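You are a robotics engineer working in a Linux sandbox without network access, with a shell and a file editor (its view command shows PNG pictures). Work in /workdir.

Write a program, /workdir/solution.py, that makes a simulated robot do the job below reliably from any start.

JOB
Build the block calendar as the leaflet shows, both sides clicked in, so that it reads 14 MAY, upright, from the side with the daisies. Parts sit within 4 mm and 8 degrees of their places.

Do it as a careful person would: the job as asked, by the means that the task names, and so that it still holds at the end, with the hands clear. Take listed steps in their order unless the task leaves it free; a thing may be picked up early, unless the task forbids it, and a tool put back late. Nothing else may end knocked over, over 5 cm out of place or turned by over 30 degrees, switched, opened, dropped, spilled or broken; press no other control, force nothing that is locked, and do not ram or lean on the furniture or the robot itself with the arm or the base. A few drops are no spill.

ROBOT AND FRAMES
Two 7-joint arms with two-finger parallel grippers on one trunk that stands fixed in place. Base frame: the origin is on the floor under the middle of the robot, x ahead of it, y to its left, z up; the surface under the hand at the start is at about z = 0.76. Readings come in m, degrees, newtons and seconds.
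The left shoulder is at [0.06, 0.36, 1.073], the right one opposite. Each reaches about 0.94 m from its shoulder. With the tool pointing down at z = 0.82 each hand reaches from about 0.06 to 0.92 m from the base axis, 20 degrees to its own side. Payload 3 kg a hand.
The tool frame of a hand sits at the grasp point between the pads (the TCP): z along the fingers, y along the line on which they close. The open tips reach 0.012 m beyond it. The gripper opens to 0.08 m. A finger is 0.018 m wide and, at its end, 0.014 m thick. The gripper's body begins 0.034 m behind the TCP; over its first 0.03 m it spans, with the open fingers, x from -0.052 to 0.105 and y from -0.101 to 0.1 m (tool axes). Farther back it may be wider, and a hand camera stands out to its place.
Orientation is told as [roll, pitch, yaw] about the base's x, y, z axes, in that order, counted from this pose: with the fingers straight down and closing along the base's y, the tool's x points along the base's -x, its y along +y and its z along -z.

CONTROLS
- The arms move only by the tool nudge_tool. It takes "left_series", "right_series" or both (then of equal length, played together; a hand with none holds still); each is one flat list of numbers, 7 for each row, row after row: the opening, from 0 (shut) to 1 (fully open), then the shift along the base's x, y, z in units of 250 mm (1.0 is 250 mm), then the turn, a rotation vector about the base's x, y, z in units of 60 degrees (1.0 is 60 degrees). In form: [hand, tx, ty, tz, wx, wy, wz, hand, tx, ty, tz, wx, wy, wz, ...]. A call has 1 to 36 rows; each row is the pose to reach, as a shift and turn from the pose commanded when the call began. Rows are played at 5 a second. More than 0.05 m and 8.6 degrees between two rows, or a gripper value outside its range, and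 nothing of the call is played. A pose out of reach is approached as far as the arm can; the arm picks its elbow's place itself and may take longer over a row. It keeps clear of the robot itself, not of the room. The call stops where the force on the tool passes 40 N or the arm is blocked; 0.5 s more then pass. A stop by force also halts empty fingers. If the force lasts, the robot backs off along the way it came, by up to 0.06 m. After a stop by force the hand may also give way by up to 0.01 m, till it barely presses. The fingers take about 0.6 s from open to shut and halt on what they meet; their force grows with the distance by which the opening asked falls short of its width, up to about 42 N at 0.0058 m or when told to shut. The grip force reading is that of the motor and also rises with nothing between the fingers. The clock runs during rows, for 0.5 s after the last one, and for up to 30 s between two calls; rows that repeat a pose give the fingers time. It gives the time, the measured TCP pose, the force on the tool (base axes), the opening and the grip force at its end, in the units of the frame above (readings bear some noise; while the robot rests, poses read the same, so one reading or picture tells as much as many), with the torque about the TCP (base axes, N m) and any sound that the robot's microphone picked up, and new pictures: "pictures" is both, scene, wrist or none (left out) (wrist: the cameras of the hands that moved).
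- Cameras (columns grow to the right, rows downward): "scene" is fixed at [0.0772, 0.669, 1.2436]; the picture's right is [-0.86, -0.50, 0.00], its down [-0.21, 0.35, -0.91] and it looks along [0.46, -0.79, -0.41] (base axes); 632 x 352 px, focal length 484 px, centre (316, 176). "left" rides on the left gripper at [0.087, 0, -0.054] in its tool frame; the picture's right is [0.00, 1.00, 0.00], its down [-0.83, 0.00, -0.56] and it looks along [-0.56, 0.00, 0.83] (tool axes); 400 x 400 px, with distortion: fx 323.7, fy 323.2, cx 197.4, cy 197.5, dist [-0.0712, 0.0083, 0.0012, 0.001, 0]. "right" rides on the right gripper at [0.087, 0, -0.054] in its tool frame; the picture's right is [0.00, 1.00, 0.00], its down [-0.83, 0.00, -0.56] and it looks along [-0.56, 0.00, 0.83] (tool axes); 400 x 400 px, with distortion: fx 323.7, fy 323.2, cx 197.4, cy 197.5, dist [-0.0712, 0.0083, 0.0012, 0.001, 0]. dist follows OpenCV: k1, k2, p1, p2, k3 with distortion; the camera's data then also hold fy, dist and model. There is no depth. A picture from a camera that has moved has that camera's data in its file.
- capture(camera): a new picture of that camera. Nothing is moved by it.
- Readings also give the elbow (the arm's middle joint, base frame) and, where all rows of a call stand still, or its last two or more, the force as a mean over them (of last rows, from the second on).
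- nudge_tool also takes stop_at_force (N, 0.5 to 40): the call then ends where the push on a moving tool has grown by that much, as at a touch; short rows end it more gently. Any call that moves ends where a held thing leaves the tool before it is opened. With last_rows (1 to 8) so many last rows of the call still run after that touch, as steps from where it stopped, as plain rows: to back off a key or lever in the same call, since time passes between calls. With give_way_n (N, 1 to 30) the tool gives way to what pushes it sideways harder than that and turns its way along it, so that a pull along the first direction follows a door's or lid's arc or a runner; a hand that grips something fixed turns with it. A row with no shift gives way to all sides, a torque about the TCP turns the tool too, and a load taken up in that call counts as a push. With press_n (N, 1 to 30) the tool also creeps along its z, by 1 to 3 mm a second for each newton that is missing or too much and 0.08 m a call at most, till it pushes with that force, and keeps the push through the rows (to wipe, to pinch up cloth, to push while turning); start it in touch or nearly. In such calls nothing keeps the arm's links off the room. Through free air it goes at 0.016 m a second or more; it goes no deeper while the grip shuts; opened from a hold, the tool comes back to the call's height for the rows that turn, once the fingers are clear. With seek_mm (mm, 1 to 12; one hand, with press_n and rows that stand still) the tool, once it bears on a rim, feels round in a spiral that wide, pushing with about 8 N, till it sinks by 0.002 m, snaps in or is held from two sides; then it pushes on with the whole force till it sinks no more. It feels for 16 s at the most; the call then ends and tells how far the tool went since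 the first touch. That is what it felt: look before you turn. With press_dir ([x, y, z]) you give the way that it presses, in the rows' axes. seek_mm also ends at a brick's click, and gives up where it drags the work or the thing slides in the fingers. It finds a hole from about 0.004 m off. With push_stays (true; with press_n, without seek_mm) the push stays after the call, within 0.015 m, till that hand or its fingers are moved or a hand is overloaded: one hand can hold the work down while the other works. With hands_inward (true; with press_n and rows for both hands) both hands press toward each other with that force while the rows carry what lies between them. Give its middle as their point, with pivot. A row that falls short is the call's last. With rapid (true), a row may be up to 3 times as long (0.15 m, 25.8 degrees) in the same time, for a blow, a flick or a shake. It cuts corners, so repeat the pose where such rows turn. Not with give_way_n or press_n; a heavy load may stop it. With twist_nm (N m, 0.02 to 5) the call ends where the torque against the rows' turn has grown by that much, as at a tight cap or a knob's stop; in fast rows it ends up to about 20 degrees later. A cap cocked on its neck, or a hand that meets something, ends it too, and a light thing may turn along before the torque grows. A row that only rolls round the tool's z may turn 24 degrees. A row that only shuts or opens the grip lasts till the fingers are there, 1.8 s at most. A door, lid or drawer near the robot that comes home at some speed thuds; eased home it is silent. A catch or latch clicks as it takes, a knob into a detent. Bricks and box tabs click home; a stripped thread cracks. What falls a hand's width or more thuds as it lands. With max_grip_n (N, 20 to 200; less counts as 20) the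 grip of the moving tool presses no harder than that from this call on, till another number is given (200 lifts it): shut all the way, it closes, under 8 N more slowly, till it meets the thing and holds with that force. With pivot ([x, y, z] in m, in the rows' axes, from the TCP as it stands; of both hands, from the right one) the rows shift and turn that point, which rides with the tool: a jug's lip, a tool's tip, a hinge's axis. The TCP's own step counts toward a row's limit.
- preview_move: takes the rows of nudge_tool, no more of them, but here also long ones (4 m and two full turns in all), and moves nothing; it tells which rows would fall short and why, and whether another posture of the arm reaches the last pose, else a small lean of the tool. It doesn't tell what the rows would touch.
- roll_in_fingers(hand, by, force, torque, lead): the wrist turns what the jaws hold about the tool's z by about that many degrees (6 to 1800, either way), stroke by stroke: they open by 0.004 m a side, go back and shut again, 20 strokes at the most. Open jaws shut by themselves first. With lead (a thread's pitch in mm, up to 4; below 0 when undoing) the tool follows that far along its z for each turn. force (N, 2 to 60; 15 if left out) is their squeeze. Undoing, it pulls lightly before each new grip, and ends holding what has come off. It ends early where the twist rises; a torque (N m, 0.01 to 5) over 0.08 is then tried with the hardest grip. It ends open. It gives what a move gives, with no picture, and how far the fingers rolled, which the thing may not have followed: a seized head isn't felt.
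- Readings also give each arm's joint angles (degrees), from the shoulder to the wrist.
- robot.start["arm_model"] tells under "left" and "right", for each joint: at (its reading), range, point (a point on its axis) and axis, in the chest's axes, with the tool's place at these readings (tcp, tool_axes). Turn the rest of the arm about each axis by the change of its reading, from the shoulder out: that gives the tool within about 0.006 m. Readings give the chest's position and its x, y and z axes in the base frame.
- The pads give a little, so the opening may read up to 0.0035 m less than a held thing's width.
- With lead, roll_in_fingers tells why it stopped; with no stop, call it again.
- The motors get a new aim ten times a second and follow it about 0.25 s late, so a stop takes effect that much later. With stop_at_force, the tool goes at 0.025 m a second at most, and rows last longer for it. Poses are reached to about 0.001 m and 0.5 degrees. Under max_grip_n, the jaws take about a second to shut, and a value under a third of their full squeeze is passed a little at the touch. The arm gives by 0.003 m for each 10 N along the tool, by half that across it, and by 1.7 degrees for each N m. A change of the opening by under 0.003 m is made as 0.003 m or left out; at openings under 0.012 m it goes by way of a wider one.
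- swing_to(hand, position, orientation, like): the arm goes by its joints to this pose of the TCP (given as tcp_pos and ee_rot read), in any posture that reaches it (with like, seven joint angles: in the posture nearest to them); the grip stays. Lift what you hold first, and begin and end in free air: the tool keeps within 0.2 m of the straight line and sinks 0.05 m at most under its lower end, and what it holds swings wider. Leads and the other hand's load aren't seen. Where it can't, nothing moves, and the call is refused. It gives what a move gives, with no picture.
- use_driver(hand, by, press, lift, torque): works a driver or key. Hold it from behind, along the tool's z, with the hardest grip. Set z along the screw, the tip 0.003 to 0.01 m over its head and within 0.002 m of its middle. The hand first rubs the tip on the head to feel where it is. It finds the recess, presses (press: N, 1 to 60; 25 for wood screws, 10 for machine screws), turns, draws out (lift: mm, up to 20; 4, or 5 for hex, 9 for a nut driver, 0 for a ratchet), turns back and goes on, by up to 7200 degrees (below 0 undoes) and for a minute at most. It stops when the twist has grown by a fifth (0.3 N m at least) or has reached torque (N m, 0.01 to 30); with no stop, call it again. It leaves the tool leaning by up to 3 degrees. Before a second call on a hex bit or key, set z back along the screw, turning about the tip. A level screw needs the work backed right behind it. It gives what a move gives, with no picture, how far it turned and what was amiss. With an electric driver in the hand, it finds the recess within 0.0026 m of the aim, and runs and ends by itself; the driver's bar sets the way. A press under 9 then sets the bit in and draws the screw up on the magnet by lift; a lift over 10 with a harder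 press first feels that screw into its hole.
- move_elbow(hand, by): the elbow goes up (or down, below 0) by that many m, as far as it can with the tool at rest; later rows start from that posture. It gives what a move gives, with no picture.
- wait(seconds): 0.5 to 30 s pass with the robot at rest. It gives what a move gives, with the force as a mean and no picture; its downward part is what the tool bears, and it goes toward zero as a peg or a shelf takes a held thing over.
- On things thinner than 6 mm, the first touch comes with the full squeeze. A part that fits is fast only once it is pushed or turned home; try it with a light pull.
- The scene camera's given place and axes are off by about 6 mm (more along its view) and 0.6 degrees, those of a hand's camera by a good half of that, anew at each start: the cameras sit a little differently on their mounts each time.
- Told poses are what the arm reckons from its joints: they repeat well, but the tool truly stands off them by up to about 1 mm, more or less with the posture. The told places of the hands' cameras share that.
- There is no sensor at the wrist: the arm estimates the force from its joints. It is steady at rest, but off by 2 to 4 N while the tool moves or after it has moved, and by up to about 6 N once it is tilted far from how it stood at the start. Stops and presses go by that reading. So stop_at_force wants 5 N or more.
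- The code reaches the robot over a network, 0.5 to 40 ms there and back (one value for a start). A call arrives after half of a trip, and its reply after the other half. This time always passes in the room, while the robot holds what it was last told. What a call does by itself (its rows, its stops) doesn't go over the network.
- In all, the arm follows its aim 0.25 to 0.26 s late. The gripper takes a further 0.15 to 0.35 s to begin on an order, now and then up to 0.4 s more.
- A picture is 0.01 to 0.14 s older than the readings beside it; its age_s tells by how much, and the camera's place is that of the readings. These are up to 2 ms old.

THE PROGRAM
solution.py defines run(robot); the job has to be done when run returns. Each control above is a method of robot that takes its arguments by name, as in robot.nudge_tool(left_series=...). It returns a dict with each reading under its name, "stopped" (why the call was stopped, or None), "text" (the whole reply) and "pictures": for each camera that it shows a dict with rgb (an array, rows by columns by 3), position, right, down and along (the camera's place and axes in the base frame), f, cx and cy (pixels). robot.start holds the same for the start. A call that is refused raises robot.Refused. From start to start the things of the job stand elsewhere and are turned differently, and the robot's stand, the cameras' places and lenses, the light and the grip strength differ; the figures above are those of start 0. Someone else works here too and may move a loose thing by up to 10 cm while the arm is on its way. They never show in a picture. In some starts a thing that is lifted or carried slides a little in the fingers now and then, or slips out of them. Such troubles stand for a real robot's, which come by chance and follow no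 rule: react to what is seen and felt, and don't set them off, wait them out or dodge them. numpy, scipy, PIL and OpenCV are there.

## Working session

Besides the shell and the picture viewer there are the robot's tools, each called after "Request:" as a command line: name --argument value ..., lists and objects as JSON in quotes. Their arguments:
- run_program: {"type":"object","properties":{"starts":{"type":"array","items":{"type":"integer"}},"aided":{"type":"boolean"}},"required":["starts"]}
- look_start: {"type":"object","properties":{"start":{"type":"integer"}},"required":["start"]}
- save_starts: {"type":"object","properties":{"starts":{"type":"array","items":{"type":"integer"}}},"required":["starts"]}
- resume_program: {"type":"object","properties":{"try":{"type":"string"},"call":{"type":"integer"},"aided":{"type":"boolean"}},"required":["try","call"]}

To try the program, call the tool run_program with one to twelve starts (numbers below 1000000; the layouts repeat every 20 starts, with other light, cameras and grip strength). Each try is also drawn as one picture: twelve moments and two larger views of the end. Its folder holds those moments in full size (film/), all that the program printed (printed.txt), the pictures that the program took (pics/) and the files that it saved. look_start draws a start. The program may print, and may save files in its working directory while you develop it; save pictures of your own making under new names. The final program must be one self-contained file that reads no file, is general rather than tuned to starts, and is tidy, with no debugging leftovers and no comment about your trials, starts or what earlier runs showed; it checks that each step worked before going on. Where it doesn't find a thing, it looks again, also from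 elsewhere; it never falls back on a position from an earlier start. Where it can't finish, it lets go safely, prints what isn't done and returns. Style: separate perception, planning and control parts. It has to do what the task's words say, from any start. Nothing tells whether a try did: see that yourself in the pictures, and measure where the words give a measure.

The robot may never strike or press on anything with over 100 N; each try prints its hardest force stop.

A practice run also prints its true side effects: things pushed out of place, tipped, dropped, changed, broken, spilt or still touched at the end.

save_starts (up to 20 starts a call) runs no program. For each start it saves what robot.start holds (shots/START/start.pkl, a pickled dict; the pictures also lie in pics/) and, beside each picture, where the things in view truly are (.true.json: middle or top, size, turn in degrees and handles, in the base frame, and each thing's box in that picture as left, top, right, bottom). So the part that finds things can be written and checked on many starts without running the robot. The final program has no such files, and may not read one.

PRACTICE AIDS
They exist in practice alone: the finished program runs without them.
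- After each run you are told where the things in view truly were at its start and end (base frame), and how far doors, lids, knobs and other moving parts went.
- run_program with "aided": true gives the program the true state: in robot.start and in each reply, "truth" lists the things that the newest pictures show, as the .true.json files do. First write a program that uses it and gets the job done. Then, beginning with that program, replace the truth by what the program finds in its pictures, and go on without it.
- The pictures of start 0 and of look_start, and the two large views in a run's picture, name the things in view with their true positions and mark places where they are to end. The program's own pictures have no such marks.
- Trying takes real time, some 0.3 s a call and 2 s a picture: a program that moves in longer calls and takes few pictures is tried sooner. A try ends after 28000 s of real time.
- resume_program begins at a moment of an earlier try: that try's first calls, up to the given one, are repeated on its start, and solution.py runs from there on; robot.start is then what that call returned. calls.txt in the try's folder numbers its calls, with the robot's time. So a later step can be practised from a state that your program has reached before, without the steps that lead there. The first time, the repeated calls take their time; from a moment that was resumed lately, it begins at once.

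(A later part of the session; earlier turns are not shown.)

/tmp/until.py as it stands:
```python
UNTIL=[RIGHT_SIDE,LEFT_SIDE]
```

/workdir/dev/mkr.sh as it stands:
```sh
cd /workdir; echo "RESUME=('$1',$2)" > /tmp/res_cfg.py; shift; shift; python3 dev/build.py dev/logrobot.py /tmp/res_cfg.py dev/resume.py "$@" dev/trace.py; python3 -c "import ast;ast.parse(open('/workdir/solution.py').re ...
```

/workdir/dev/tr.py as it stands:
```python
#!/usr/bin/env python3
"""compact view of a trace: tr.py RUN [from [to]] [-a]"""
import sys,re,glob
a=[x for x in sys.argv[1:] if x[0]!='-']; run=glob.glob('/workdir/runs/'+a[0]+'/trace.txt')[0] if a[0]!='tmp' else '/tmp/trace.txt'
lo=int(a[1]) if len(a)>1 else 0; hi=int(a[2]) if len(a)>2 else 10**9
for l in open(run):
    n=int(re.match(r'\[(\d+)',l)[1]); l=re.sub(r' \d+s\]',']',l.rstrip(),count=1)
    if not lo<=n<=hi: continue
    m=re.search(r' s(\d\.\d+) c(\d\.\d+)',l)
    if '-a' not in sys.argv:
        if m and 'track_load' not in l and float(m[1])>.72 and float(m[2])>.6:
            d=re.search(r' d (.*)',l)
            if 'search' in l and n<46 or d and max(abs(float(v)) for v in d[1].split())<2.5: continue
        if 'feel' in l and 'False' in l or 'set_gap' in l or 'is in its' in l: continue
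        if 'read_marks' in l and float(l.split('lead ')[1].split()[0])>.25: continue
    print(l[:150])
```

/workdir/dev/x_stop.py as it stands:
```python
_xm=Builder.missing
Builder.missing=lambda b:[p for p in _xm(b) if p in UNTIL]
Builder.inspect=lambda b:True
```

```bash
cd /workdir; python3 dev/tr.py 036_start32 | cut -c1-170 | head -120
```

```text
[5] track left side s0.97 c0.85 v1.00 n33 d 0.3 3.5 0.3 -0.0 -0.1 0.1
[5] sits left side False off 128.5 -100.4 -39.4 46.2 -81.2 46.2
[5] TRANSFER left side left w42 [-12.   0.   5.] [0.581 0.027 0.782] yaw -30 tilt 30 -> [0.684 0.166 0.814] yaw 91 tilt 60 True
[13] sits left side False off 129.1 -98.7 -39.0 46.4 -80.9 46.5
[17] track_load left side s0.96 c0.91 v0.97 n36 d(tool) -0.4 0.9 0.4 0.3 0.1 -0.0
[25] sits left side True off 0.1 0.2 0.1 0.0 -0.1 0.0
[25] TRANSFER left side left w8 [ 0.  0. 26.] [0.684 0.156 0.835] yaw 1 tilt 0 -> [0.684 0.156 0.835] yaw 1 tilt 0 True
[32] sits left side True off -0.2 1.0 0.1 0.0 0.0 0.2
[33] feel left True z 0.8335 err 1.1 -0.4 33.2 -0.0 -0.1 -0.1 F [0.2, -1.3, 3.4] snap
[40] sits left side True off 0.1 0.0 0.1 0.0 -0.0 0.0
[43] track green bar s0.90 c1.00 v1.00 n26 d 2.8 -1.2 -3.1 0.9 -8.7 4.9
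[43] sits green bar False off 298.6 89.3 -21.8 -0.0 -0.0 0.3
[43] TRANSFER green bar right w76 [ 0.  9. 13.] [ 0.786 -0.182  0.779] yaw -178 tilt 37 -> [0.58  0.241 0.789] yaw 180 tilt 17 False
[48] track green bar s0.61 c0.72 v1.00 n31 d -0.5 0.1 2.8 -0.3 5.7 -0.4
[48] search green bar s0.59 c0.78 v1.00 n31 dbt0.13 at [ 0.794 -0.178  0.766]
[57] track_load green bar s0.88 c0.99 v1.00 n43 d(tool) 2.2 -0.1 0.1 0.1 0.2 -0.0
[58] feel right True z 0.7912 err -0.3 0.5 3.6 0.2 -0.2 -0.1 F [0.2, 2.8, 0.9]
[64] track green bar s0.67 c0.99 v1.00 n31 d -3.7 1.0 0.2 0.0 0.1 -0.0
[64] search green bar s0.84 c0.99 v1.00 n31 dbt0.02 at [0.581 0.242 0.772]
[64] track green bar s0.67 c0.99 v1.00 n31 d -0.1 0.0 -0.5 -0.1 -2.0 0.0
[66] sits green bar False off -130.9 -114.7 -15.9 -0.1 0.0 -1.6
[66] TRANSFER green bar right w12 [-1.  0.  9.] [0.581 0.241 0.781] yaw 90 tilt 8 -> [0.654 0.112 0.797] yaw 106 tilt 8 True
[76] track_load green bar s1.00 c0.95 v0.85 n17 d(tool) -0.6 1.4 -0.3 0.1 0.0 0.2
[83] sits green bar False off 1.5 -43.3 -0.0 -0.0 0.0 14.9
[83] PUSH green bar right gap 80 [0.589 0.11  0.797] tilt 0 [50.  1.  0.]
[85] search green bar s0.74 c0.99 v1.00 n22 dbt0.01 at [0.656 0.11  0.788]
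[95] sits green bar True off -0.2 0.1 0.0 -0.1 0.0 -0.0
[97] sits orange bar False off -20.0 -126.5 -15.7 -0.1 0.1 21.1
[97] TRANSFER orange bar left w12 [ 1.  0. 12.] [0.559 0.132 0.784] yaw -67 tilt 8 -> [0.655 0.114 0.8  ] yaw -104 tilt 8 True
[108] track_load orange bar s1.00 c0.96 v0.90 n16 d(tool) -1.6 0.7 0.7 0.1 0.3 0.2
[116] track_calendar s0.88 c0.78 v1.55 n93 d -0.0 2.7 0.4 -0.1 -0.2 -1.1
[116] sits orange bar False off -2.0 -33.1 0.1 -0.1 0.0 -13.5
[116] PUSH orange bar left gap 65 [0.594 0.117 0.797] tilt 0 [40.  1.  0.]
[128] sits orange bar True off -0.2 -0.0 -0.0 -0.0 0.0 -0.1
[130] track_calendar s0.83 c0.00 v0.73 n44 d -1.0 0.1 -0.1 -0.0 0.0 0.3
[130] track yellow bar s1.00 c0.75 v1.00 n27 d -2.0 -0.8 0.1 -0.1 0.0 -3.5
[130] sits yellow bar False off 144.6 -8.7 -15.8 0.0 0.0 47.7
[130] TRANSFER yellow bar right w12 [1. 0. 9.] [ 0.669 -0.03   0.781] yaw 139 tilt 8 -> [0.654 0.114 0.797] yaw 106 tilt 8 True
[132] unwind right q [-23.5, -25.8, -0.4, 148.3, -0.2, 57.3, -23.9]
[142] track_load yellow bar s0.97 c0.95 v0.85 n17 d(tool) -0.3 1.3 0.2 0.1 0.0 0.4
[150] track yellow bar s1.00 c0.96 v1.00 n19 d 2.7 1.0 0.1 -0.0 0.0 0.5
[150] sits yellow bar False off 2.0 -18.8 0.1 -0.0 -0.0 14.9
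[150] PUSH yellow bar right gap 50 [0.606 0.112 0.797] tilt 0 [26.  0.  0.]
[162] search roof s0.40 c0.46 v0.91 n63 dbt0.00 at [0.687 0.115 0.842]
[162] sits yellow bar True off 0.6 -0.2 -0.1 -0.0 0.0 -0.1
[164] read_marks pink cube lead 0.04 turned 90
[165] read_marks pink cube lead 0.07 turned 90
[166] read_marks pink cube lead 0.12 turned 90
[167] read_marks pink cube lead 0.16 turned 90
[171] search pink cube s0.96 c0.96 v1.00 n23 dbt0.00 at [0.608 0.368 0.784]
[171] sits pink cube False off -234.4 -77.6 -28.6 -1.1 0.6 -2.5
[171] TRANSFER pink cube left w38 [ 0.  0. 11.] [0.608 0.368 0.796] yaw -92 tilt 9 -> [0.689 0.135 0.825] yaw -89 tilt 8 True
[181] track_load pink cube s0.84 c0.92 v0.91 n29 d(tool) -0.8 0.7 1.0 0.0 -0.1 0.1
[189] read_marks pink cube lead 0.03 turned 0
[189] sits pink cube True off -0.4 -0.9 0.2 -0.0 0.0 0.1
[191] sits blue cube False off 152.9 -129.0 -28.2 0.1 -0.0 -31.1
[191] TRANSFER blue cube left w38 [-0.  0. 11.] [ 0.565 -0.059  0.796] yaw -120 tilt 8 -> [0.69  0.097 0.824] yaw -88 tilt 8 True
[193] search roof s0.78 c0.51 v0.70 n28 dbt0.02 at [ 0.576 -0.201  0.764]
[201] track_load blue cube s0.80 c0.84 v0.91 n43 d(tool) -0.4 0.8 -0.2 0.1 -0.0 -0.0
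[209] sits blue cube True off -1.5 -0.7 0.3 -0.0 -0.0 0.3
[211] track roof s0.99 c0.43 v1.00 n65 d -0.6 -1.2 -0.1 0.2 0.1 0.3
[211] search roof s0.99 c0.43 v1.00 n64 dbt0.01 at [ 0.579 -0.189  0.77 ]
[213] track roof s0.94 c0.56 v1.00 n64 d 0.1 -0.1 -0.1 -0.3 0.1 0.1
[213] search roof s0.94 c0.56 v1.00 n64 dbt0.05 at [ 0.579 -0.19   0.77 ]
[213] sits roof False off 303.0 -120.1 -70.4 -0.2 -0.3 6.9
[213] TRANSFER roof left w50 [ 0.  0. 10.] [ 0.579 -0.189  0.78 ] yaw -81 tilt 0 -> [0.689 0.117 0.851] yaw -88 tilt 0 True
[223] track_load roof s0.90 c0.84 v0.90 n83 d(tool) -1.0 0.9 0.6 0.1 -0.2 0.1
[230] sits roof True off -0.4 -0.1 -0.2 -0.0 0.2 0.1
[232] sits right side True off -0.0 0.5 -0.1 -0.0 0.0 0.2
[232] looks_right right side True []
[232] sits left side True off 0.0 0.4 -0.1 0.0 0.0 -0.3
[232] looks_right left side True []
[232] looks_right green bar True []
[232] looks_right orange bar True []
[232] sits yellow bar True off 0.4 0.7 0.1 -0.0 0.1 0.5
[232] looks_right yellow bar True [np.float32(0.31)]
[232] sits pink cube True off 0.7 -1.1 -0.0 0.0 0.0 -2.6
[232] looks_right pink cube True [np.float32(0.51)]
[232] sits blue cube True off -0.7 -0.3 0.1 -0.1 0.1 -0.1
[232] looks_right blue cube True [np.float32(0.41)]
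[232] sits roof True off -0.5 0.5 -0.5 -0.6 0.1 -0.1
[232] looks_right roof True []
[232] >> The calendar is built and reads 14 MAY.
```

```bash
cd /workdir; grep -E '^\[(1[7-9]|2[0-4]) ' runs/036_start32/trace.txt | cut -c1-150; python3 dev/tr.py 033_start21 90 100 | cut -c1-150; sh dev/mkr.sh 033_start21 96 /tmp/until.py dev/x_stop.py
```

```text
[17 402s] track_load left side s0.96 c0.91 v0.97 n36 d(tool) -0.4 0.9 0.4 0.3 0.1 -0.0
[17 402s] track_calendar s0.94 c0.87 v1.10 n66 d 0.4 -0.7 0.2 -0.1 0.1 0.6
[18 405s] feel left False z 0.8155 err 0.1 0.3 2.2 -0.3 -0.1 0.1 F [0.8, 2.1, 4.0] 
[92] search_gift_box s0.59 c0.74 v1.00 n142 at (array([ 0.9218, -0.3611,  0.8591]), np.float64(0.24032916190871098))
[94] sits left side False off -68.6 57.1 -22.7 -89.6 10.4 -10.5
[94] >> Trying again: there is no way to move the left side.
[95] sits left side False off -68.6 57.0 -22.6 -89.5 10.4 -10.5
[95] >> Trying again: there is no way to move the left side.
[96] sits left side False off -68.6 57.1 -22.7 -89.5 10.5 -10.5
[96] >> Trying again: there is no way to move the left side.
[97] sits left side False off -68.6 57.1 -22.7 -89.5 10.5 -10.5
[97] >> Trying again: there is no way to move the left side.
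[98] sits left side False off -68.6 57.0 -22.7 -89.5 10.5 -10.5
[98] >> Trying again: there is no way to move the left side.
[99] sits left side False off -68.6 57.0 -22.6 -89.5 10.4 -10.5
[99] >> Trying again: there is no way to move the left side.
[100] sits left side False off -68.6 57.0 -22.6 -89.5 10.5 -10.5
[100] >> Trying again: there is no way to move the left side.
```

Request:
resume_program --try "033_start21" --call 96 --aided true

```text
start 21: the program ran to its end; ended at 359 s after 57 calls; force stops 0; side effects: none; picture: runs/037_start21/film.png
truly, at the start (base frame, m): green month bar middle [0.644, -0.269, 0.772], turned 106.0 degrees; orange month bar middle [0.774, -0.223, 0.772], turned 69.0 degrees; yellow month bar middle [0.721, -0.116, 0.772], turned -140.0 degrees; pink date cube middle [0.7, 0.287, 0.785], turned -34.0 degrees; blue date cube middle [0.728, 0.118, 0.785], turned 49.0 degrees; calendar roof middle [0.625, 0.014, 0.771], turned -75.0 degrees; calendar side middle [0.765, 0.233, 0.809], turned -90.0 degrees; calendar side middle [0.765, 0.187, 0.809], turned -90.0 degrees; teal work board middle [0.695, 0.01, 0.77], turned -90.0 degrees; calendar plinth middle [0.727, 0.01, 0.78], turned -90.0 degrees; calendar leaflet middle [0.926, 0.009, 0.893], turned -90.0 degrees; lilac crystal pen middle [0.955, 0.348, 0.774], turned 85.0 degrees; white pencil middle [0.975, 0.336, 0.774], turned 83.0 degrees; lemon print bag clip middle [0.93, 0.433, 0.775], turned -69.0 degrees; teal highlighter middle [0.979, 0.379, 0.776], turned 82.0 degrees; black twin marker middle [0.986, 0.324, 0.775], turned 83.0 degrees
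truly, at the end (base frame, m): green month bar middle [0.644, -0.269, 0.772], turned 106.0 degrees; orange month bar middle [0.774, -0.223, 0.772], turned 69.0 degrees; yellow month bar middle [0.721, -0.116, 0.772], turned -140.0 degrees; blue date cube middle [0.728, 0.118, 0.785], turned 49.0 degrees; calendar roof middle [0.625, 0.014, 0.771], turned -75.0 degrees; calendar side middle [0.737, 0.051, 0.811], turned -90.0 degrees; calendar side middle [0.737, -0.034, 0.811], turned -90.0 degrees
truly, parts that move: top right drawer cabinet drawer slides from 0 (shut) to 315 (open) mm: 0 at the start, 0 to 0 on the way, 0 at the end; label maker print key slides from 0 (shut) to 2 (open) mm: -0 at the start, -0 to -0 on the way, -0 at the end; label maker space key slides from 0 (shut) to 2 (open) mm: -0 at the start, -0 to -0 on the way, -0 at the end; embosser lever turns from -22 (shut) to 2 (open) degrees: -22 at the start, -22 to -22 on the way, -22 at the end; grey floral bag clip lever turns from 0 (shut) to 20 (open) degrees: -0 at the start, -0 to -0 on the way, -0 at the end
[56] The calendar is built and reads 14 MAY.
```

```bash
cd /workdir; grep -E 'TRANSFER|feel|>>|sits|seek|tumbled|PUSH|_call' runs/037_start21/trace.txt | cut -c1-170 | head -70
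```

```text
[1 0s] sits left side False off -68.4 57.0 -22.7 -89.5 10.5 -10.5
[1 0s] TRANSFER left side left w8 [  0. -12.  -0.] [0.793 0.121 0.798] yaw -14 tilt 8 -> [ 0.616 -0.156  0.798] yaw 179 tilt 21 False
[7 254s] feel left False z 0.7985 err 0.3 0.2 0.2 -0.2 -0.1 0.0 F [1.5, 1.0, 1.9] 
[14 272s] feel left False z 0.7977 err -0.3 0.0 0.4 -0.0 -0.3 0.3 F [-1.2, -0.1, 1.2] 
[21 279s] sits left side False off 195.4 -116.4 -39.3 69.4 69.4 -69.1
[21 279s] TRANSFER left side left w42 [12.  0. 10.] [ 0.609 -0.142  0.782] yaw -0 tilt 44 -> [0.736 0.064 0.82 ] yaw 90 tilt 46 True
[27 298s] feel left False z 0.7816 err 0.1 0.3 0.1 -0.1 -0.1 -0.1 F [0.3, 1.1, -0.7] 
[29 300s] sits left side False off 196.0 -116.0 -39.4 69.3 69.3 -69.2
[34 315s] feel left True z 0.8273 err 0.4 0.5 7.6 0.1 -0.2 -0.3 F [-0.4, 0.4, -0.9] 
[35 318s] feel left True z 0.8197 err -0.1 -0.3 27.4 -0.1 -0.1 0.1 F [0.2, -0.5, -0.1] 
[42 327s] sits left side True off 0.6 0.1 0.1 -0.0 -0.0 0.0
[42 327s] TRANSFER left side left w8 [ 0.  0. 26.] [0.737 0.052 0.835] yaw -0 tilt 0 -> [0.737 0.053 0.835] yaw -0 tilt 0 True
[47 341s] feel left False z 0.8357 err -0.4 -0.3 -0.1 0.1 -0.1 0.0 F [0.8, -0.2, 0.8] 
[49 344s] sits left side True off 0.4 0.8 0.1 0.0 0.0 -0.1
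[50 347s] feel left True z 0.8343 err 0.8 -0.4 33.6 -0.1 -0.6 -0.2 F [-1.7, 0.0, 2.6] snap
[56 354s] sits left side True off 0.3 -0.1 -0.0 0.1 0.0 -0.4
[56 354s] >> The left side is in its place.
[56 354s] >> The calendar is built and reads 14 MAY.
```

```bash
cd /workdir; cp -r src /tmp/src_e19; cat src/10_geom.py src/20_percept.py
```

```text
# ======================================================================================
# Geometry
# ======================================================================================

def pose(position=(0, 0, 0), rotation=None):
    result = np.eye(4)
    result[:3, 3] = position
    if rotation is not None:
        result[:3, :3] = rotation
    return result


def turn(axis, degrees):
    """The rotation matrix for an angle about a unit axis."""
    return cv2.Rodrigues(np.asarray(axis, float) * np.radians(degrees))[0]


def inverse(frame):
    back = frame[:3, :3].T
    return pose(-back @ frame[:3, 3], back)


def apply(frame, points):
    return np.asarray(points) @ frame[:3, :3].T + frame[:3, 3]


def shifted(frame, shift):
    return pose(frame[:3, 3] + shift, frame[:3, :3])


def about_face(frame):
    """The frame, given half a turn about the vertical."""
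    return pose(frame[:3, 3], turn(EZ, 180) @ frame[:3, :3])


def twisted(frame, twist):
    """The frame shifted by twist[:3] and turned about its origin by twist[3:] (radians)."""
    return pose(frame[:3, 3] + twist[:3], cv2.Rodrigues(np.array(twist[3:]))[0] @ frame[:3, :3])


def twist_between(start, end):
    spin = Rotation.from_matrix(end[:3, :3] @ start[:3, :3].T).as_rotvec()
    return np.concatenate([end[:3, 3] - start[:3, 3], spin])


def distance_and_angle(start, end):
    twist = twist_between(start, end)
    return np.linalg.norm(twist[:3]), np.degrees(np.linalg.norm(twist[3:]))


def least_turned(options, frame):
    return min(options, key=lambda option: distance_and_angle(option, frame)[1])


def heading(vector):
    return np.degrees(np.arctan2(vector[1], vector[0]))


def levelled(rotation):
    """The rotation, tilted by the least that sets one of its axes upright."""
    axis = np.argmax(np.abs(rotation[2]))
    up = rotation[:, axis] * np.sign(rotation[2, axis])
    return Rotation.align_vectors([EZ], [up])[0].as_matrix() @ rotation


def tilt(frame):
    """By how many degrees none of the frame's axes is upright."""
    return np.degrees(np.arccos(min(np.abs(frame[2, :3]).max(), 1.0)))


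def unit(vector):
    return vector / np.linalg.norm(vector)


def prism_edges(outline, axis, low, high):
    """The edges of an outline that is drawn out from low to high along an axis."""
    ends = [np.insert(np.array(outline, float), axis, level, axis=1) for level in (low, high)]
    rims = [(end[i - 1], end[i]) for end in ends for i in range(len(outline))]
    return rims + list(zip(*ends))


def block_edges(block):
    x0, x1, y0, y1, z0, z1 = block
    return prism_edges([(x0, y0), (x1, y0), (x1, y1), (x0, y1)], 2, z0, z1)


def right_angle_turns():
    """The 24 rotations that bring a cube onto itself."""
    return np.round(Rotation.create_group("O").as_matrix())


class Boxes:
    """A set of oriented boxes."""

    FAR = 0.03

    def __init__(self, centres, axes, halves):
        self.centres, self.axes, self.halves = centres, axes, halves

    @classmethod
    def between(cls, spans):
        """Boxes along the axes from their spans (x0, x1, y0, y1, z0, z1) in millimetres."""
        spans = np.array(spans, float).reshape(-1, 3, 2) * MM
        axes = np.tile(np.eye(3), (len(spans), 1, 1))
        return cls(spans.mean(2), axes, np.abs(spans[..., 1] - spans[..., 0]) / 2)

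    @classmethod
    def union(cls, sets):
        sets = [cls.between([])] + list(sets)
        return cls(*(np.concatenate([getattr(boxes, field) for boxes in sets])
                     for field in ("centres", "axes", "halves")))

    def moved(self, frame):
        return Boxes(apply(frame, self.centres), frame[:3, :3] @ self.axes, self.halves)

    def grown(self, margin):
        return Boxes(self.centres, self.axes, self.halves + margin)

    def _local(self, points):
        """Each point in the axes of each box."""
        along = points @ self.axes.transpose(1, 0, 2).reshape(3, -1)
        return (along.reshape(len(points), *self.centres.shape)
                - np.einsum("ki,kij->kj", self.centres, self.axes))

    def distances(self, points):
        """The distance of each point from each box."""
        return np.linalg.norm(np.maximum(np.abs(self._local(points)) - self.halves, 0), axis=2)

    def hide(self, points, eye):
        """Tells for each point whether a box lies between it and the eye."""
        if not len(points) or not len(self.centres):
            return np.zeros(len(points), bool)
        start = self._local(points)
        way = self._local(eye[None]) - start
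        way[np.abs(way) < 1e-9] = 1e-9
        halves = self.halves - 0.05 * MM
        first, second = (-halves - start) / way, (halves - start) / way
        enter, leave = np.minimum(first, second).max(2), np.maximum(first, second).min(2)
        return ((enter < leave) & (leave > 0) & (enter < 1)).any(1)

    def clearance(self, frames, others):
        """The gap to the other boxes (FAR at most, below 0 in overlap) at each of the frames."""
        frames = np.asarray(frames).reshape(-1, 4, 4)
        gaps = np.full(len(frames), self.FAR)
        if not len(frames) or not len(self.centres) or not len(others.centres):
            return gaps
        centres = self.centres @ frames[:, :3, :3].transpose(0, 2, 1) + frames[:, None, :3, 3]
        apart = others.distances(centres.reshape(-1, 3)).reshape(*centres.shape[:2], -1)
        radii = np.linalg.norm(self.halves, axis=1)[:, None]
        at, own, other = np.nonzero(apart - radii < self.FAR / 2)
        back = (frames[at, :3, :3] @ self.axes[own]).transpose(0, 2, 1)
        relative = back @ others.axes[other]
        offset = back @ (others.centres[other] - centres[at, own])[..., None]
        theirs = relative.transpose(0, 2, 1)
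        crossed = np.cross(np.eye(3)[None, :, None], theirs[:, None]).reshape(-1, 9, 3)
        lines = np.concatenate([np.broadcast_to(np.eye(3), theirs.shape), theirs, crossed], 1)
        lengths = np.linalg.norm(lines, axis=2)
        split = (np.abs(lines @ offset) - np.abs(lines) @ self.halves[own][..., None]
                 - np.abs(lines @ relative) @ others.halves[other][..., None])[..., 0]
        split = np.where(lengths > 0.02, split / np.maximum(lengths, 0.02), -1.0)
        np.minimum.at(gaps, at, split.max(1))
        return gaps


class Shape:
    """A rigid shape, given in millimetres.

    blocks: boxes that make up its outside; the first one is where it is gripped
    edges: what a camera can see of it (the blocks' edges if left out)
    solids: boxes that make it up with its slots left open
    rounding: the radius of a plain block's edges
    """

    def __init__(self, blocks, edges=None, solids=None, rounding=0.0):
        if edges is None:
            edges = [edge for block in blocks for edge in block_edges(block)]
        self.blocks = Boxes.between(blocks)
        self.solids = Boxes.between(solids or blocks)
        self.edges, self.rounding = np.array(edges, float) * MM, rounding * MM
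        self.half = self.blocks.halves[0]
        self.corners = self._lattice((-1, 1), self.blocks.halves)
        self.skin = self._lattice((-1, -0.5, 0, 0.5, 1), np.minimum(self.blocks.halves - 2 * MM,
                                                                    0.89 * self.blocks.halves))
        self.radius = np.linalg.norm(self.corners, axis=1).max()
        self.symmetries = [pose(rotation=rotation) for rotation in right_angle_turns()
                           if self._maps_onto_itself(rotation)]

    def _lattice(self, steps, halves):
        signs = np.array([sign for sign in itertools.product(steps, repeat=3)
                          if np.abs(sign).max() == 1])
        return (self.blocks.centres[:, None] + signs * halves[:, None]).reshape(-1, 3)

    def _maps_onto_itself(self, rotation):
        gaps = np.linalg.norm((self.corners @ rotation.T)[:, None] - self.corners, axis=2)
        return gaps.min(1).max() < 0.1 * MM

    def edge_insets(self, eye):
        """For each edge, from where it would be if it were sharp to where the eye sees it."""
        middles, ways = self.edges.mean(1), self.edges[:, 1] - self.edges[:, 0]
        outward = np.sign(middles) * (ways == 0)
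        rim = np.cross(ways, eye - middles)
        rim *= (np.sign((rim * outward).sum(1)) / np.linalg.norm(rim, axis=1))[:, None]
        outline = (rim * outward >= 0).all(1)[:, None]
        return self.rounding * (np.where(outline, rim, outward / np.sqrt(2)) - outward)

    def depth(self, rotation):
        """How far the shape reaches below its origin when it is turned so."""
        return -(self.corners @ rotation[2]).min()

    @property
    def stance(self):
        """A rotation in which the shape lies flat."""
        return turn(EY, 90) if self.half[0] < self.half[2] else np.eye(3)

    @property
    def period(self):
        """After how many degrees about the vertical the lying shape looks the same."""
        ups = [self.stance @ same[:3, :3] @ self.stance[2] for same in self.symmetries]
        return 360 // sum(up[2] > 0.5 for up in ups)

    def resting(self, rotation, x, y, floor):
        return pose((x, y, floor + self.depth(rotation)), rotation)


# ======================================================================================
# Perception
# ======================================================================================

# Colours as (log red/green, log blue/green), with their spread along and across the hue.
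COLOURS = {
    "teal": (-0.42, -0.10, 0.11, 0.08), "cream": (0.05, -0.12, 0.10, 0.07),
    "wood": (0.24, -0.39, 0.11, 0.06), "green": (-0.39, -0.62, 0.18, 0.10),
    "orange": (0.46, -0.76, 0.15, 0.08), "yellow": (0.15, -1.05, 0.28, 0.09),
    "pink": (0.47, 0.04, 0.14, 0.08), "blue": (-0.46, 0.30, 0.14, 0.08),
    "purple": (0.42, 0.68, 0.22, 0.10),
}
# What a colour may pass for from afar, where it is thin or in glare, and how much that counts.
LOOKALIKES = [("orange", "wood", 0.5), ("pink", "cream", 0.3), ("wood", "cream", 0.3),
              ("yellow", "cream", 0.25)]


def camera_pose(shot):
    """The place that a picture's camera is told to have: x right, y down, z along its view."""
    axes = np.column_stack([shot["right"], shot["down"], shot["along"]])
    return pose(shot["position"], Rotation.from_matrix(axes).as_matrix())


class Picture:
    """A picture of a hand's camera, freed of distortion."""

    def __init__(self, shot, mount, tool, gap):
        lens = np.array([[shot["f"], 0, shot["cx"]], [0, shot.get("fy", shot["f"]), shot["cy"]],
                         [0, 0, 1.0]])
        height, width = shot["rgb"].shape[:2]
        maps = cv2.initUndistortRectifyMap(lens, np.array(shot.get("dist", np.zeros(5))), None,
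                                           lens, (width, height), cv2.CV_32FC1)
        self.rgb = cv2.remap(shot["rgb"].astype(np.float32), *maps, cv2.INTER_CUBIC,
                             borderMode=cv2.BORDER_REPLICATE).clip(0, 255)
        self.told = camera_pose(shot)
        self.lens, self.size, self.tool, self.mount = lens, np.array([width, height]), tool, mount
        self.fingers = finger_boxes(gap).moved(tool)
        self.range = (self.told[2, 3] - TABLE_HEIGHT) / max(-self.told[2, 2], 0.3)

    @property
    def camera(self):
        return self.told @ self.mount.correction

    def homogeneous(self, points):
        camera = self.camera
        return (np.asarray(points) - camera[:3, 3]) @ camera[:3, :3] @ self.lens.T

    def project(self, points):
        scaled = self.homogeneous(points)
        return scaled[..., :2] / np.maximum(scaled[..., 2:], 1e-3)

    def on_plane(self, pixels, height):
        """Where the pixels' rays meet the level plane at that height."""
        camera = self.camera
        rays = np.insert(pixels, 2, 1.0, axis=1) @ np.linalg.inv(self.lens).T @ camera[:3, :3].T
        return camera[:3, 3] + rays * ((height - camera[2, 3]) / np.minimum(rays[:, 2:], -1e-3))

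    def shows(self, points, blockers=None, border=3):
        """Tells for each point whether it is in the picture and not hidden."""
        pixels = self.project(points)
        seen = ((pixels > border) & (pixels < self.size - 1 - border)).all(1)
        hiders = [self.fingers.grown(self.mount.slack)] + ([blockers] if blockers else [])
        seen[seen] = ~Boxes.union(hiders).hide(points[seen], self.camera[:3, 3])
        return seen

    def likeness(self):
        """For each colour and pixel, how probable it is that the pixel has that colour."""
        return classify_colours(self.rgb, LOOKALIKES if self.range > 0.27 else [])

    def edginess(self):
        """How near each pixel is to an edge: one image for each 30 degrees, stacked in rows."""
        smooth = cv2.GaussianBlur(self.rgb, (0, 0), 1.0)
        down, right = np.gradient(2 * smooth / (3 + 0.02 * smooth.mean(2, keepdims=True)),
                                  axis=(0, 1))
        window, images = (1 + 2 * round(1.2 * MM * self.lens[0, 0] / self.range),) * 2, []
        for way in np.exp(1j * np.radians(range(0, 180, 30))):
            change = (right + 1j * down) * np.complex64(way).conj()
            contrast = np.linalg.norm(change.imag, axis=2) - np.linalg.norm(change.real, axis=2)
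            images.append(cv2.blur(cv2.dilate(1 - 2 / (2 + contrast.clip(0)), np.ones(window)),
                                   window))
        return np.vstack(images)


def sample(image, pixels, interpolation=cv2.INTER_LINEAR):
    """The image's values at an array of pixels that has at least two leading axes."""
    grid = pixels.reshape(len(pixels), -1, 2).astype(np.float32)
    values = cv2.remap(image, grid, None, interpolation, borderMode=cv2.BORDER_REPLICATE)
    return values.reshape(pixels.shape[:-1] + image.shape[2:])


def classify_colours(rgb, lookalikes):
    """The colours' probabilities in a picture, whose cast is judged by the board's teal."""
    smooth = np.sqrt(cv2.GaussianBlur(rgb * rgb, (0, 0), 1.2))
    logs = np.log(smooth + 4)
    chroma = np.dstack([logs[..., 0] - logs[..., 1], logs[..., 2] - logs[..., 1]])
    cast = chroma - np.float32(COLOURS["teal"][:2])
    board = (np.abs(cast) < 0.2).all(2) & (smooth[..., 1] > 25) & (smooth[..., 1] < 245)
    if board.sum() > 3000:
        chroma -= 0.7 * np.median(cast[board], axis=0)
    noise = (2.5 / (smooth[..., 1] + 4)) ** 2
    glare = 0.1 * np.clip((smooth.max(2) - 235) / 20, 0, 1)
    scores = {}
    for name, (red, blue, along, across) in COLOURS.items():
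        hue = unit(np.float32([red, blue]))
        offset = chroma - np.float32([red, blue])
        radial, lateral = offset @ hue, offset @ np.float32([-hue[1], hue[0]])
        misfit = (radial ** 2 / (along ** 2 + noise + glare * (radial < 0) * (red ** 2 + blue ** 2))
                  + lateral ** 2 / (across ** 2 + noise + 0.1 * glare))
        scores[name] = (1 + misfit / 8) ** -5
    total = sum(scores.values()) + 0.002
    likeness = {name: (score / total).astype(np.float32) for name, score in scores.items()}
    for name, other, share in lookalikes:
        likeness[name] = likeness[name] + np.float32(share * scores[other] / total)
    return likeness


def spread(shift, spin, axes=np.eye(3)):
    """The uncertainty of a pose: millimetres along and degrees about the given axes."""
    scales = np.concatenate([np.broadcast_to(shift, 3) * MM, np.radians(np.broadcast_to(spin, 3))])
    return np.kron(np.eye(2), axes) * scales


class Traces:
    """The contrast across short pieces of a shape's edges, as the pictures show it.

    grain: by how many pixels a piece may be off; more than one where it is close to the lens
    """

    STEP = 0.5
    PIECE = 14
    SAMPLES = np.linspace(-0.9, 0.9, 9)

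    def __init__(self, shape, frame, pictures, blockers, reach):
        self.offsets = np.arange(-reach, reach + self.STEP / 2, self.STEP)
        blockers = Boxes.union([shape.solids.moved(frame), blockers])
        found = [self._trace(shape, frame, picture, blockers) for picture in pictures]
        self.slopes, self.contrast, self.weights = (np.concatenate(field) for field in zip(*found))
        self.grain = np.maximum(0.33 * MM * np.linalg.norm(self.slopes[:, :3], axis=1), 1.0)

    def _trace(self, shape, frame, picture, blockers):
        ends = apply(frame, shape.edges)
        lengths = np.linalg.norm(np.diff(picture.project(ends), axis=1)[:, 0], axis=1)
        lengths[(picture.homogeneous(ends)[..., 2] < 0.01).any(1)] = 0
        counts = np.where(lengths < 7, 0, np.clip(np.round(lengths / self.PIECE), 1, 30))
        edge = np.repeat(np.arange(len(ends)), counts.astype(int))
        rank = np.arange(len(edge)) - np.searchsorted(edge, edge)
        share = (1 - 4 / lengths[edge]) / counts[edge]
        along = (2 / lengths[edge])[:, None] + share[:, None] * (
            rank[:, None] + 0.5 + self.SAMPLES / 2)
        points = ends[edge, :1] + along[..., None] * np.diff(ends, axis=1)[edge]
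        seen = picture.shows(points[:, ::4].reshape(-1, 3), blockers).reshape(-1, 3).all(1)
        insets = shape.edge_insets(apply(inverse(frame), picture.camera[:3, 3]))
        points = (points + (insets @ frame[:3, :3].T)[edge, None])[seen]
        if not len(points):
            return np.zeros((0, 6)), np.zeros((0, len(self.offsets))), np.zeros(0)

        pixels = picture.project(points)
        way = pixels[:, -1] - pixels[:, 0]
        length = np.linalg.norm(way, axis=1)
        normal = way[:, ::-1] * (-1, 1) / length[:, None]
        steps = np.arange(-2, len(self.offsets) + 2) * self.STEP + self.offsets[0]
        grid = pixels[:, :, None] + normal[:, None, None] * steps[:, None]
        profile = sample(picture.rgb, grid).mean(1)
        change = np.linalg.norm(profile[:, 4:] - profile[:, :-4], axis=2)
        contrast = change / (3.0 + 0.02 * profile[:, 2:-2].mean(2))

        middle = points[:, len(self.SAMPLES) // 2]
        nudged = picture.project(middle[:, None] + np.eye(3) * 1e-5)
        slope = ((nudged - picture.project(middle)[:, None]) @ normal[..., None])[..., 0] / 1e-5
        slopes = np.hstack([slope, np.cross(middle - frame[:3, 3], slope)])
        return slopes, contrast, np.minimum(length / self.PIECE, 1.2)

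    def best_twist(self, uncertainty):
        """Tries a grid of poses for the one that lays the most edge on contrast."""
        effect = self.slopes @ uncertainty
        directions = np.linalg.svd(effect * self.weights[:, None], full_matrices=False)[2][:3]
        grids = []
        for direction in directions:
            pixels = max(np.percentile(np.abs(effect @ direction), 85), 1e-3)
            count = int(min(2.5 * pixels, self.offsets[-1]) / 1.2)
            grids.append(np.arange(-count, count + 1) * 1.2 / pixels)
        trials = np.stack(np.meshgrid(*grids), -1).reshape(-1, 3) @ directions
        merit = np.pad(self.contrast / (self.contrast + 4), ((0, 0), (1, 1)), constant_values=0.2)
        index = (trials @ effect.T - self.offsets[0]) / self.STEP + 1.5
        index = np.clip(index, 0, merit.shape[1] - 1).astype(int)
        score = merit[np.arange(len(merit)), index] @ self.weights / self.weights.sum()
        return uncertainty @ trials[np.argmax(score - 0.004 * (trials ** 2).sum(1))]

    def matches(self, twist, tolerance):
        """For each piece the place and the strength of the peak that fits this twist best."""
        before, peak, after = self.contrast[:, :-2], self.contrast[:, 1:-1], self.contrast[:, 2:]
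        places = self.offsets[1:-1] + self.STEP / 2 * (before - after) / np.minimum(
            before - 2 * peak + after, -1e-6)
        strength = np.where((peak > before) & (peak >= after), np.clip((peak - 1) / 2, 0, 1), 0)
        misfit = (places - (self.slopes @ twist)[:, None]) / self.grain[:, None]
        nearness = np.exp(-0.5 * (misfit / tolerance) ** 2)
        best = np.arange(len(peak)), np.argmax(strength * np.sqrt(peak) * nearness, axis=1)
        return places[best], strength[best]


class Sighting:
    """A fitted pose.

    support: the share of the visible edges that the pictures bear out
    length: how many pieces of edge are visible
    firmness: the support in that level direction in which it is least
    colour: the share of the visible faces that has the part's colour
    doubt: what speaks against it otherwise
    """

    def __init__(self, frame, support=0.0, length=0.0, information=np.zeros((6, 6))):
        self.pose, self.support, self.length, self.information = frame, support, length, information
        self.firmness = self.colour = self.in_view = self.doubt = 0.0

    @property
    def merit(self):
        return (self.support * min(self.colour / 0.7, 1.0) * min(self.in_view / 0.5, 1.0)
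                - self.doubt)

    @property
    def rank(self):
        """Of two sightings of the same part, the one of higher rank is to be believed."""
        return self.merit + 0.6 * self.colour


def fit_edges(shape, guess, pictures, uncertainty, blockers, reach=14):
    """The pose near the guess at which the shape's edges lie on those in the pictures."""
    traces = Traces(shape, guess, pictures, blockers, reach)
    if len(traces.weights) < 6:
        return Sighting(guess)
    frame = twisted(guess, traces.best_twist(uncertainty))
    prior = np.linalg.inv(uncertainty @ uncertainty.T)
    for tolerance in (2.5, 1.5, 1.0):
        traces = Traces(shape, frame, pictures, blockers, 5)
        if len(traces.weights) < 6:
            return Sighting(guess)
        twist, drift = np.zeros(6), twist_between(guess, frame)
        for _ in range(4):
            places, strength = traces.matches(twist, tolerance)
            misfit = (places - traces.slopes @ twist) / traces.grain
            weights = (traces.weights * strength / (1 + (2 * misfit / tolerance) ** 2) ** 1.5
                       / (0.6 * traces.grain) ** 2)
            information = traces.slopes.T @ (traces.slopes * weights[:, None])
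            twist = np.linalg.solve(information + prior,
                                    traces.slopes.T @ (weights * places) - prior @ drift)
        frame = twisted(frame, twist)
    borne_out = traces.weights * np.minimum(2 * strength, 1) * (np.abs(misfit) < 1.0)
    length = traces.weights.sum()
    sighting = Sighting(frame, borne_out.sum() / length, length, information)
    ways = traces.slopes[:, :2].T / np.linalg.norm(traces.slopes[:, :3], axis=1)
    sighting.firmness = np.linalg.eigvals(np.linalg.solve(
        ways * traces.weights @ ways.T + 2 * np.eye(2), ways * borne_out @ ways.T)).real.min()
    return sighting


def colour_share(part, frame, pictures, blockers):
    """How much of what should be the part has its colour, and how much of it is in view.

    Glare may hide any colour.
    """
    points = apply(frame, part.shape.skin)
    values, in_view = [], 0.0
    for picture in pictures:
        seen = picture.shows(points, blockers)
        if seen.any():
            pixels = picture.project(points[seen])[None]
            values.append(np.maximum(sample(picture.likeness[part.colour], pixels),
                                     0.55 * (sample(picture.rgb, pixels).max(2) > 245)))
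            in_view = max(in_view, seen.mean())
    return (float(np.hstack(values).mean()) if values else 0.0), in_view


def rough_fits(part, frames, picture, skin=None):
    """How well the part fits the picture at each of many poses, in three shares.

    They tell how much of its skin has its colour, how much of a rim round it has that colour,
    too, and how much of its outline lies on edges. Pixels are complex numbers here.
    """
    views = np.float32(picture.lens @ inverse(picture.camera)[:3] @ frames)

    def project(points):
        x, y, z = (views @ np.float32(np.insert(points, 3, 1, axis=1).T)).swapaxes(0, 1)
        return (x + 1j * y) / np.maximum(z, 0.01)

    def share(image, pixels, layer=0):
        inside = ((pixels.real > 0) & (pixels.real < picture.size[0] - 1)
                  & (pixels.imag > 0) & (pixels.imag < picture.size[1] - 1))
        grid = np.stack([pixels.real, pixels.imag + layer * picture.size[1]], -1)
        return np.where(inside, sample(image, grid), 0.25).mean(1)

    corners, rows = project(part.shape.corners), np.arange(len(frames))[:, None]
    ways = np.complex64(np.exp(-2j * np.pi * np.arange(16) / 16))
    hull = corners[rows, (corners[:, None] * ways[:, None]).real.argmax(2)]
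    legs = np.roll(hull, -1, axis=1) - hull
    ends = np.abs(legs).cumsum(1)
    stations = ends[:, -1:] * np.float32(np.arange(0.5, 32) / 32)
    leg = rows, (ends[:, None] < stations[..., None]).sum(2)
    along = legs[leg] / np.abs(legs[leg])
    outline = hull[leg] + legs[leg] - along * (ends[leg] - stations)
    rim = outline - 1j * along * (4 * MM * picture.lens[0, 0] / views[:, 2, 3:])
    likeness = picture.likeness[part.colour]
    return (share(likeness, project(part.shape.skin[::2] if skin is None else skin)),
            share(likeness, rim),
            share(picture.edginess, outline, np.round(np.angle(along) * 6 / np.pi) % 6))


def rough_merits(*arguments):
    covered, spilt, edged = rough_fits(*arguments)
    return covered - 0.7 * spilt + 0.8 * edged - np.maximum(0.45 - covered, 0) * 3


def level_candidates(part, floor, picture, allowed, others, cover=None):
    """The poses that fit best of those in which the part lies at that height, clear of others.

    cover: boxes in the part's frame that hide some of it
    """
    shape = part.shape
    rotation, period = shape.stance, min(shape.period, 180)
    pixels = np.argwhere(picture.likeness[part.colour][::2, ::2] > 0.3)[:, ::-1] * 2.0
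    middle = rotation @ shape.blocks.centres[0]
    centres = picture.on_plane(pixels, floor + shape.depth(rotation) + middle[2])
    centres = centres[np.linalg.norm(centres - picture.camera[:3, 3], axis=1) < 0.6]
    pitch = max(2.5 * MM, np.sort(shape.half)[1] / 6)
    cells = np.unique(np.round(centres[allowed(centres), :2] / pitch), axis=0)
    if not len(cells):
        return []
    centres = np.insert(cells * pitch, 2, centres[0, 2], axis=1)
    frames, merits = [], []
    for angle in range(0, period, 6):
        turned = pose(rotation=turn(EZ, angle) @ rotation) @ pose(-shape.blocks.centres[0])
        frames.append(np.tile(turned, (len(centres), 1, 1)))
        frames[-1][:, :3, 3] += centres
        eye = apply(inverse(turned), picture.camera[:3, 3] - centres.mean(0))
        skin = cover and shape.skin[~cover.hide(shape.skin, eye)]
        merits.append(rough_merits(part, frames[-1], picture, skin))
    found = best_distinct(shape, np.concatenate(frames), np.concatenate(merits), others,
                          6 if part is PLINTH else 4)
    return found + [about_face(frame) for frame in found if shape.period > period]


def tumbled_candidates(part, point, floor, pictures, others):
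    """Poses near the point, turned any way, that fit the pictures. Found by annealing."""
    shape, random = part.shape, np.random.default_rng(len(pictures))
    frames, merits = np.tile(pose(point), (1500, 1, 1)), np.full(1500, -np.inf)
    for step, size in enumerate(np.append([9, 9, 9], np.geomspace(0.7, 0.04, 120))):
        if step in (20, 50):
            best = np.argsort(-merits)[:len(merits) // 3]
            frames, merits = frames[best], merits[best]
        trials, moves = frames.copy(), random.normal(size=(2, len(frames), 3))
        trials[:, :3, 3] += moves[0] * min(size, 0.7) * 15 * MM
        trials[:, :3, :3] = Rotation.from_rotvec(moves[1] * size / 2).as_matrix() @ frames[:, :3, :3]
        lowest = floor - (trials[:, 2, :3] @ shape.corners.T).min(1)
        trials[:, 2, 3] = np.maximum(trials[:, 2, 3], lowest)
        new = np.mean([rough_merits(part, trials, picture) for picture in pictures], axis=0)
        frames[new > merits], merits = trials[new > merits], np.maximum(new, merits)
    return best_distinct(shape, frames, merits, others, 8)


def best_distinct(shape, frames, merits, others, count):
    """The best of the poses that are clear of the other things and unlike each other."""
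    best = np.argsort(-merits)[:min((merits > 0.15).sum(), 3000)]
    frames, found = frames[best][shape.solids.clearance(frames[best], others) > -5 * MM], []
    while len(found) < count and len(frames):
        found.append(frames[0])
        twins = (frames[0] @ shape.symmetries)[:, :3, :3]
        alike = np.einsum("nij,sij->ns", frames[:, :3, :3], twins).max(1) > 2.93
        near = np.linalg.norm(frames[:, :3, 3] - frames[0, :3, 3], axis=1) < shape.radius / 4
        frames = frames[~(near & alike)]
    return found


def find_board(pictures):
    """The board's pose from the teal in the pictures, or None if its outline isn't whole."""
    pitch, height = 3 * MM, TABLE_HEIGHT + BOARD_SIZE[2]
    x, y = np.meshgrid(np.arange(0.1, 1.2, pitch), np.arange(-0.8, 0.8, pitch), indexing="ij")
    points = np.stack([x, y, np.full_like(x, height)], -1)
    teal = np.zeros(x.shape, np.float32)
    for picture in pictures:
        seen = picture.shows(points.reshape(-1, 3)).reshape(x.shape)
        teal = np.maximum(teal, seen * sample(picture.likeness["teal"], picture.project(points)))
    mask = cv2.morphologyEx(np.uint8(teal > 0.5), cv2.MORPH_OPEN, np.ones((5, 5), np.uint8))
    count, labels, stats, _ = cv2.connectedComponentsWithStats(mask)
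    if count < 2:
        return None
    patch = points[labels == 1 + stats[1:, cv2.CC_STAT_AREA].argmax()][:, :2]
    corners = cv2.boxPoints(cv2.minAreaRect(np.float32(patch / MM))) * MM
    short, long = sorted(np.diff(corners[:3], axis=0), key=np.linalg.norm)
    if np.abs(np.linalg.norm([long, short], axis=1) - BOARD_SIZE[:2]).max() > 0.025:
        return None
    right = unit(long) * -np.sign(long[1])
    return pose((*corners.mean(0), height), turn(EZ, heading(right)))
```

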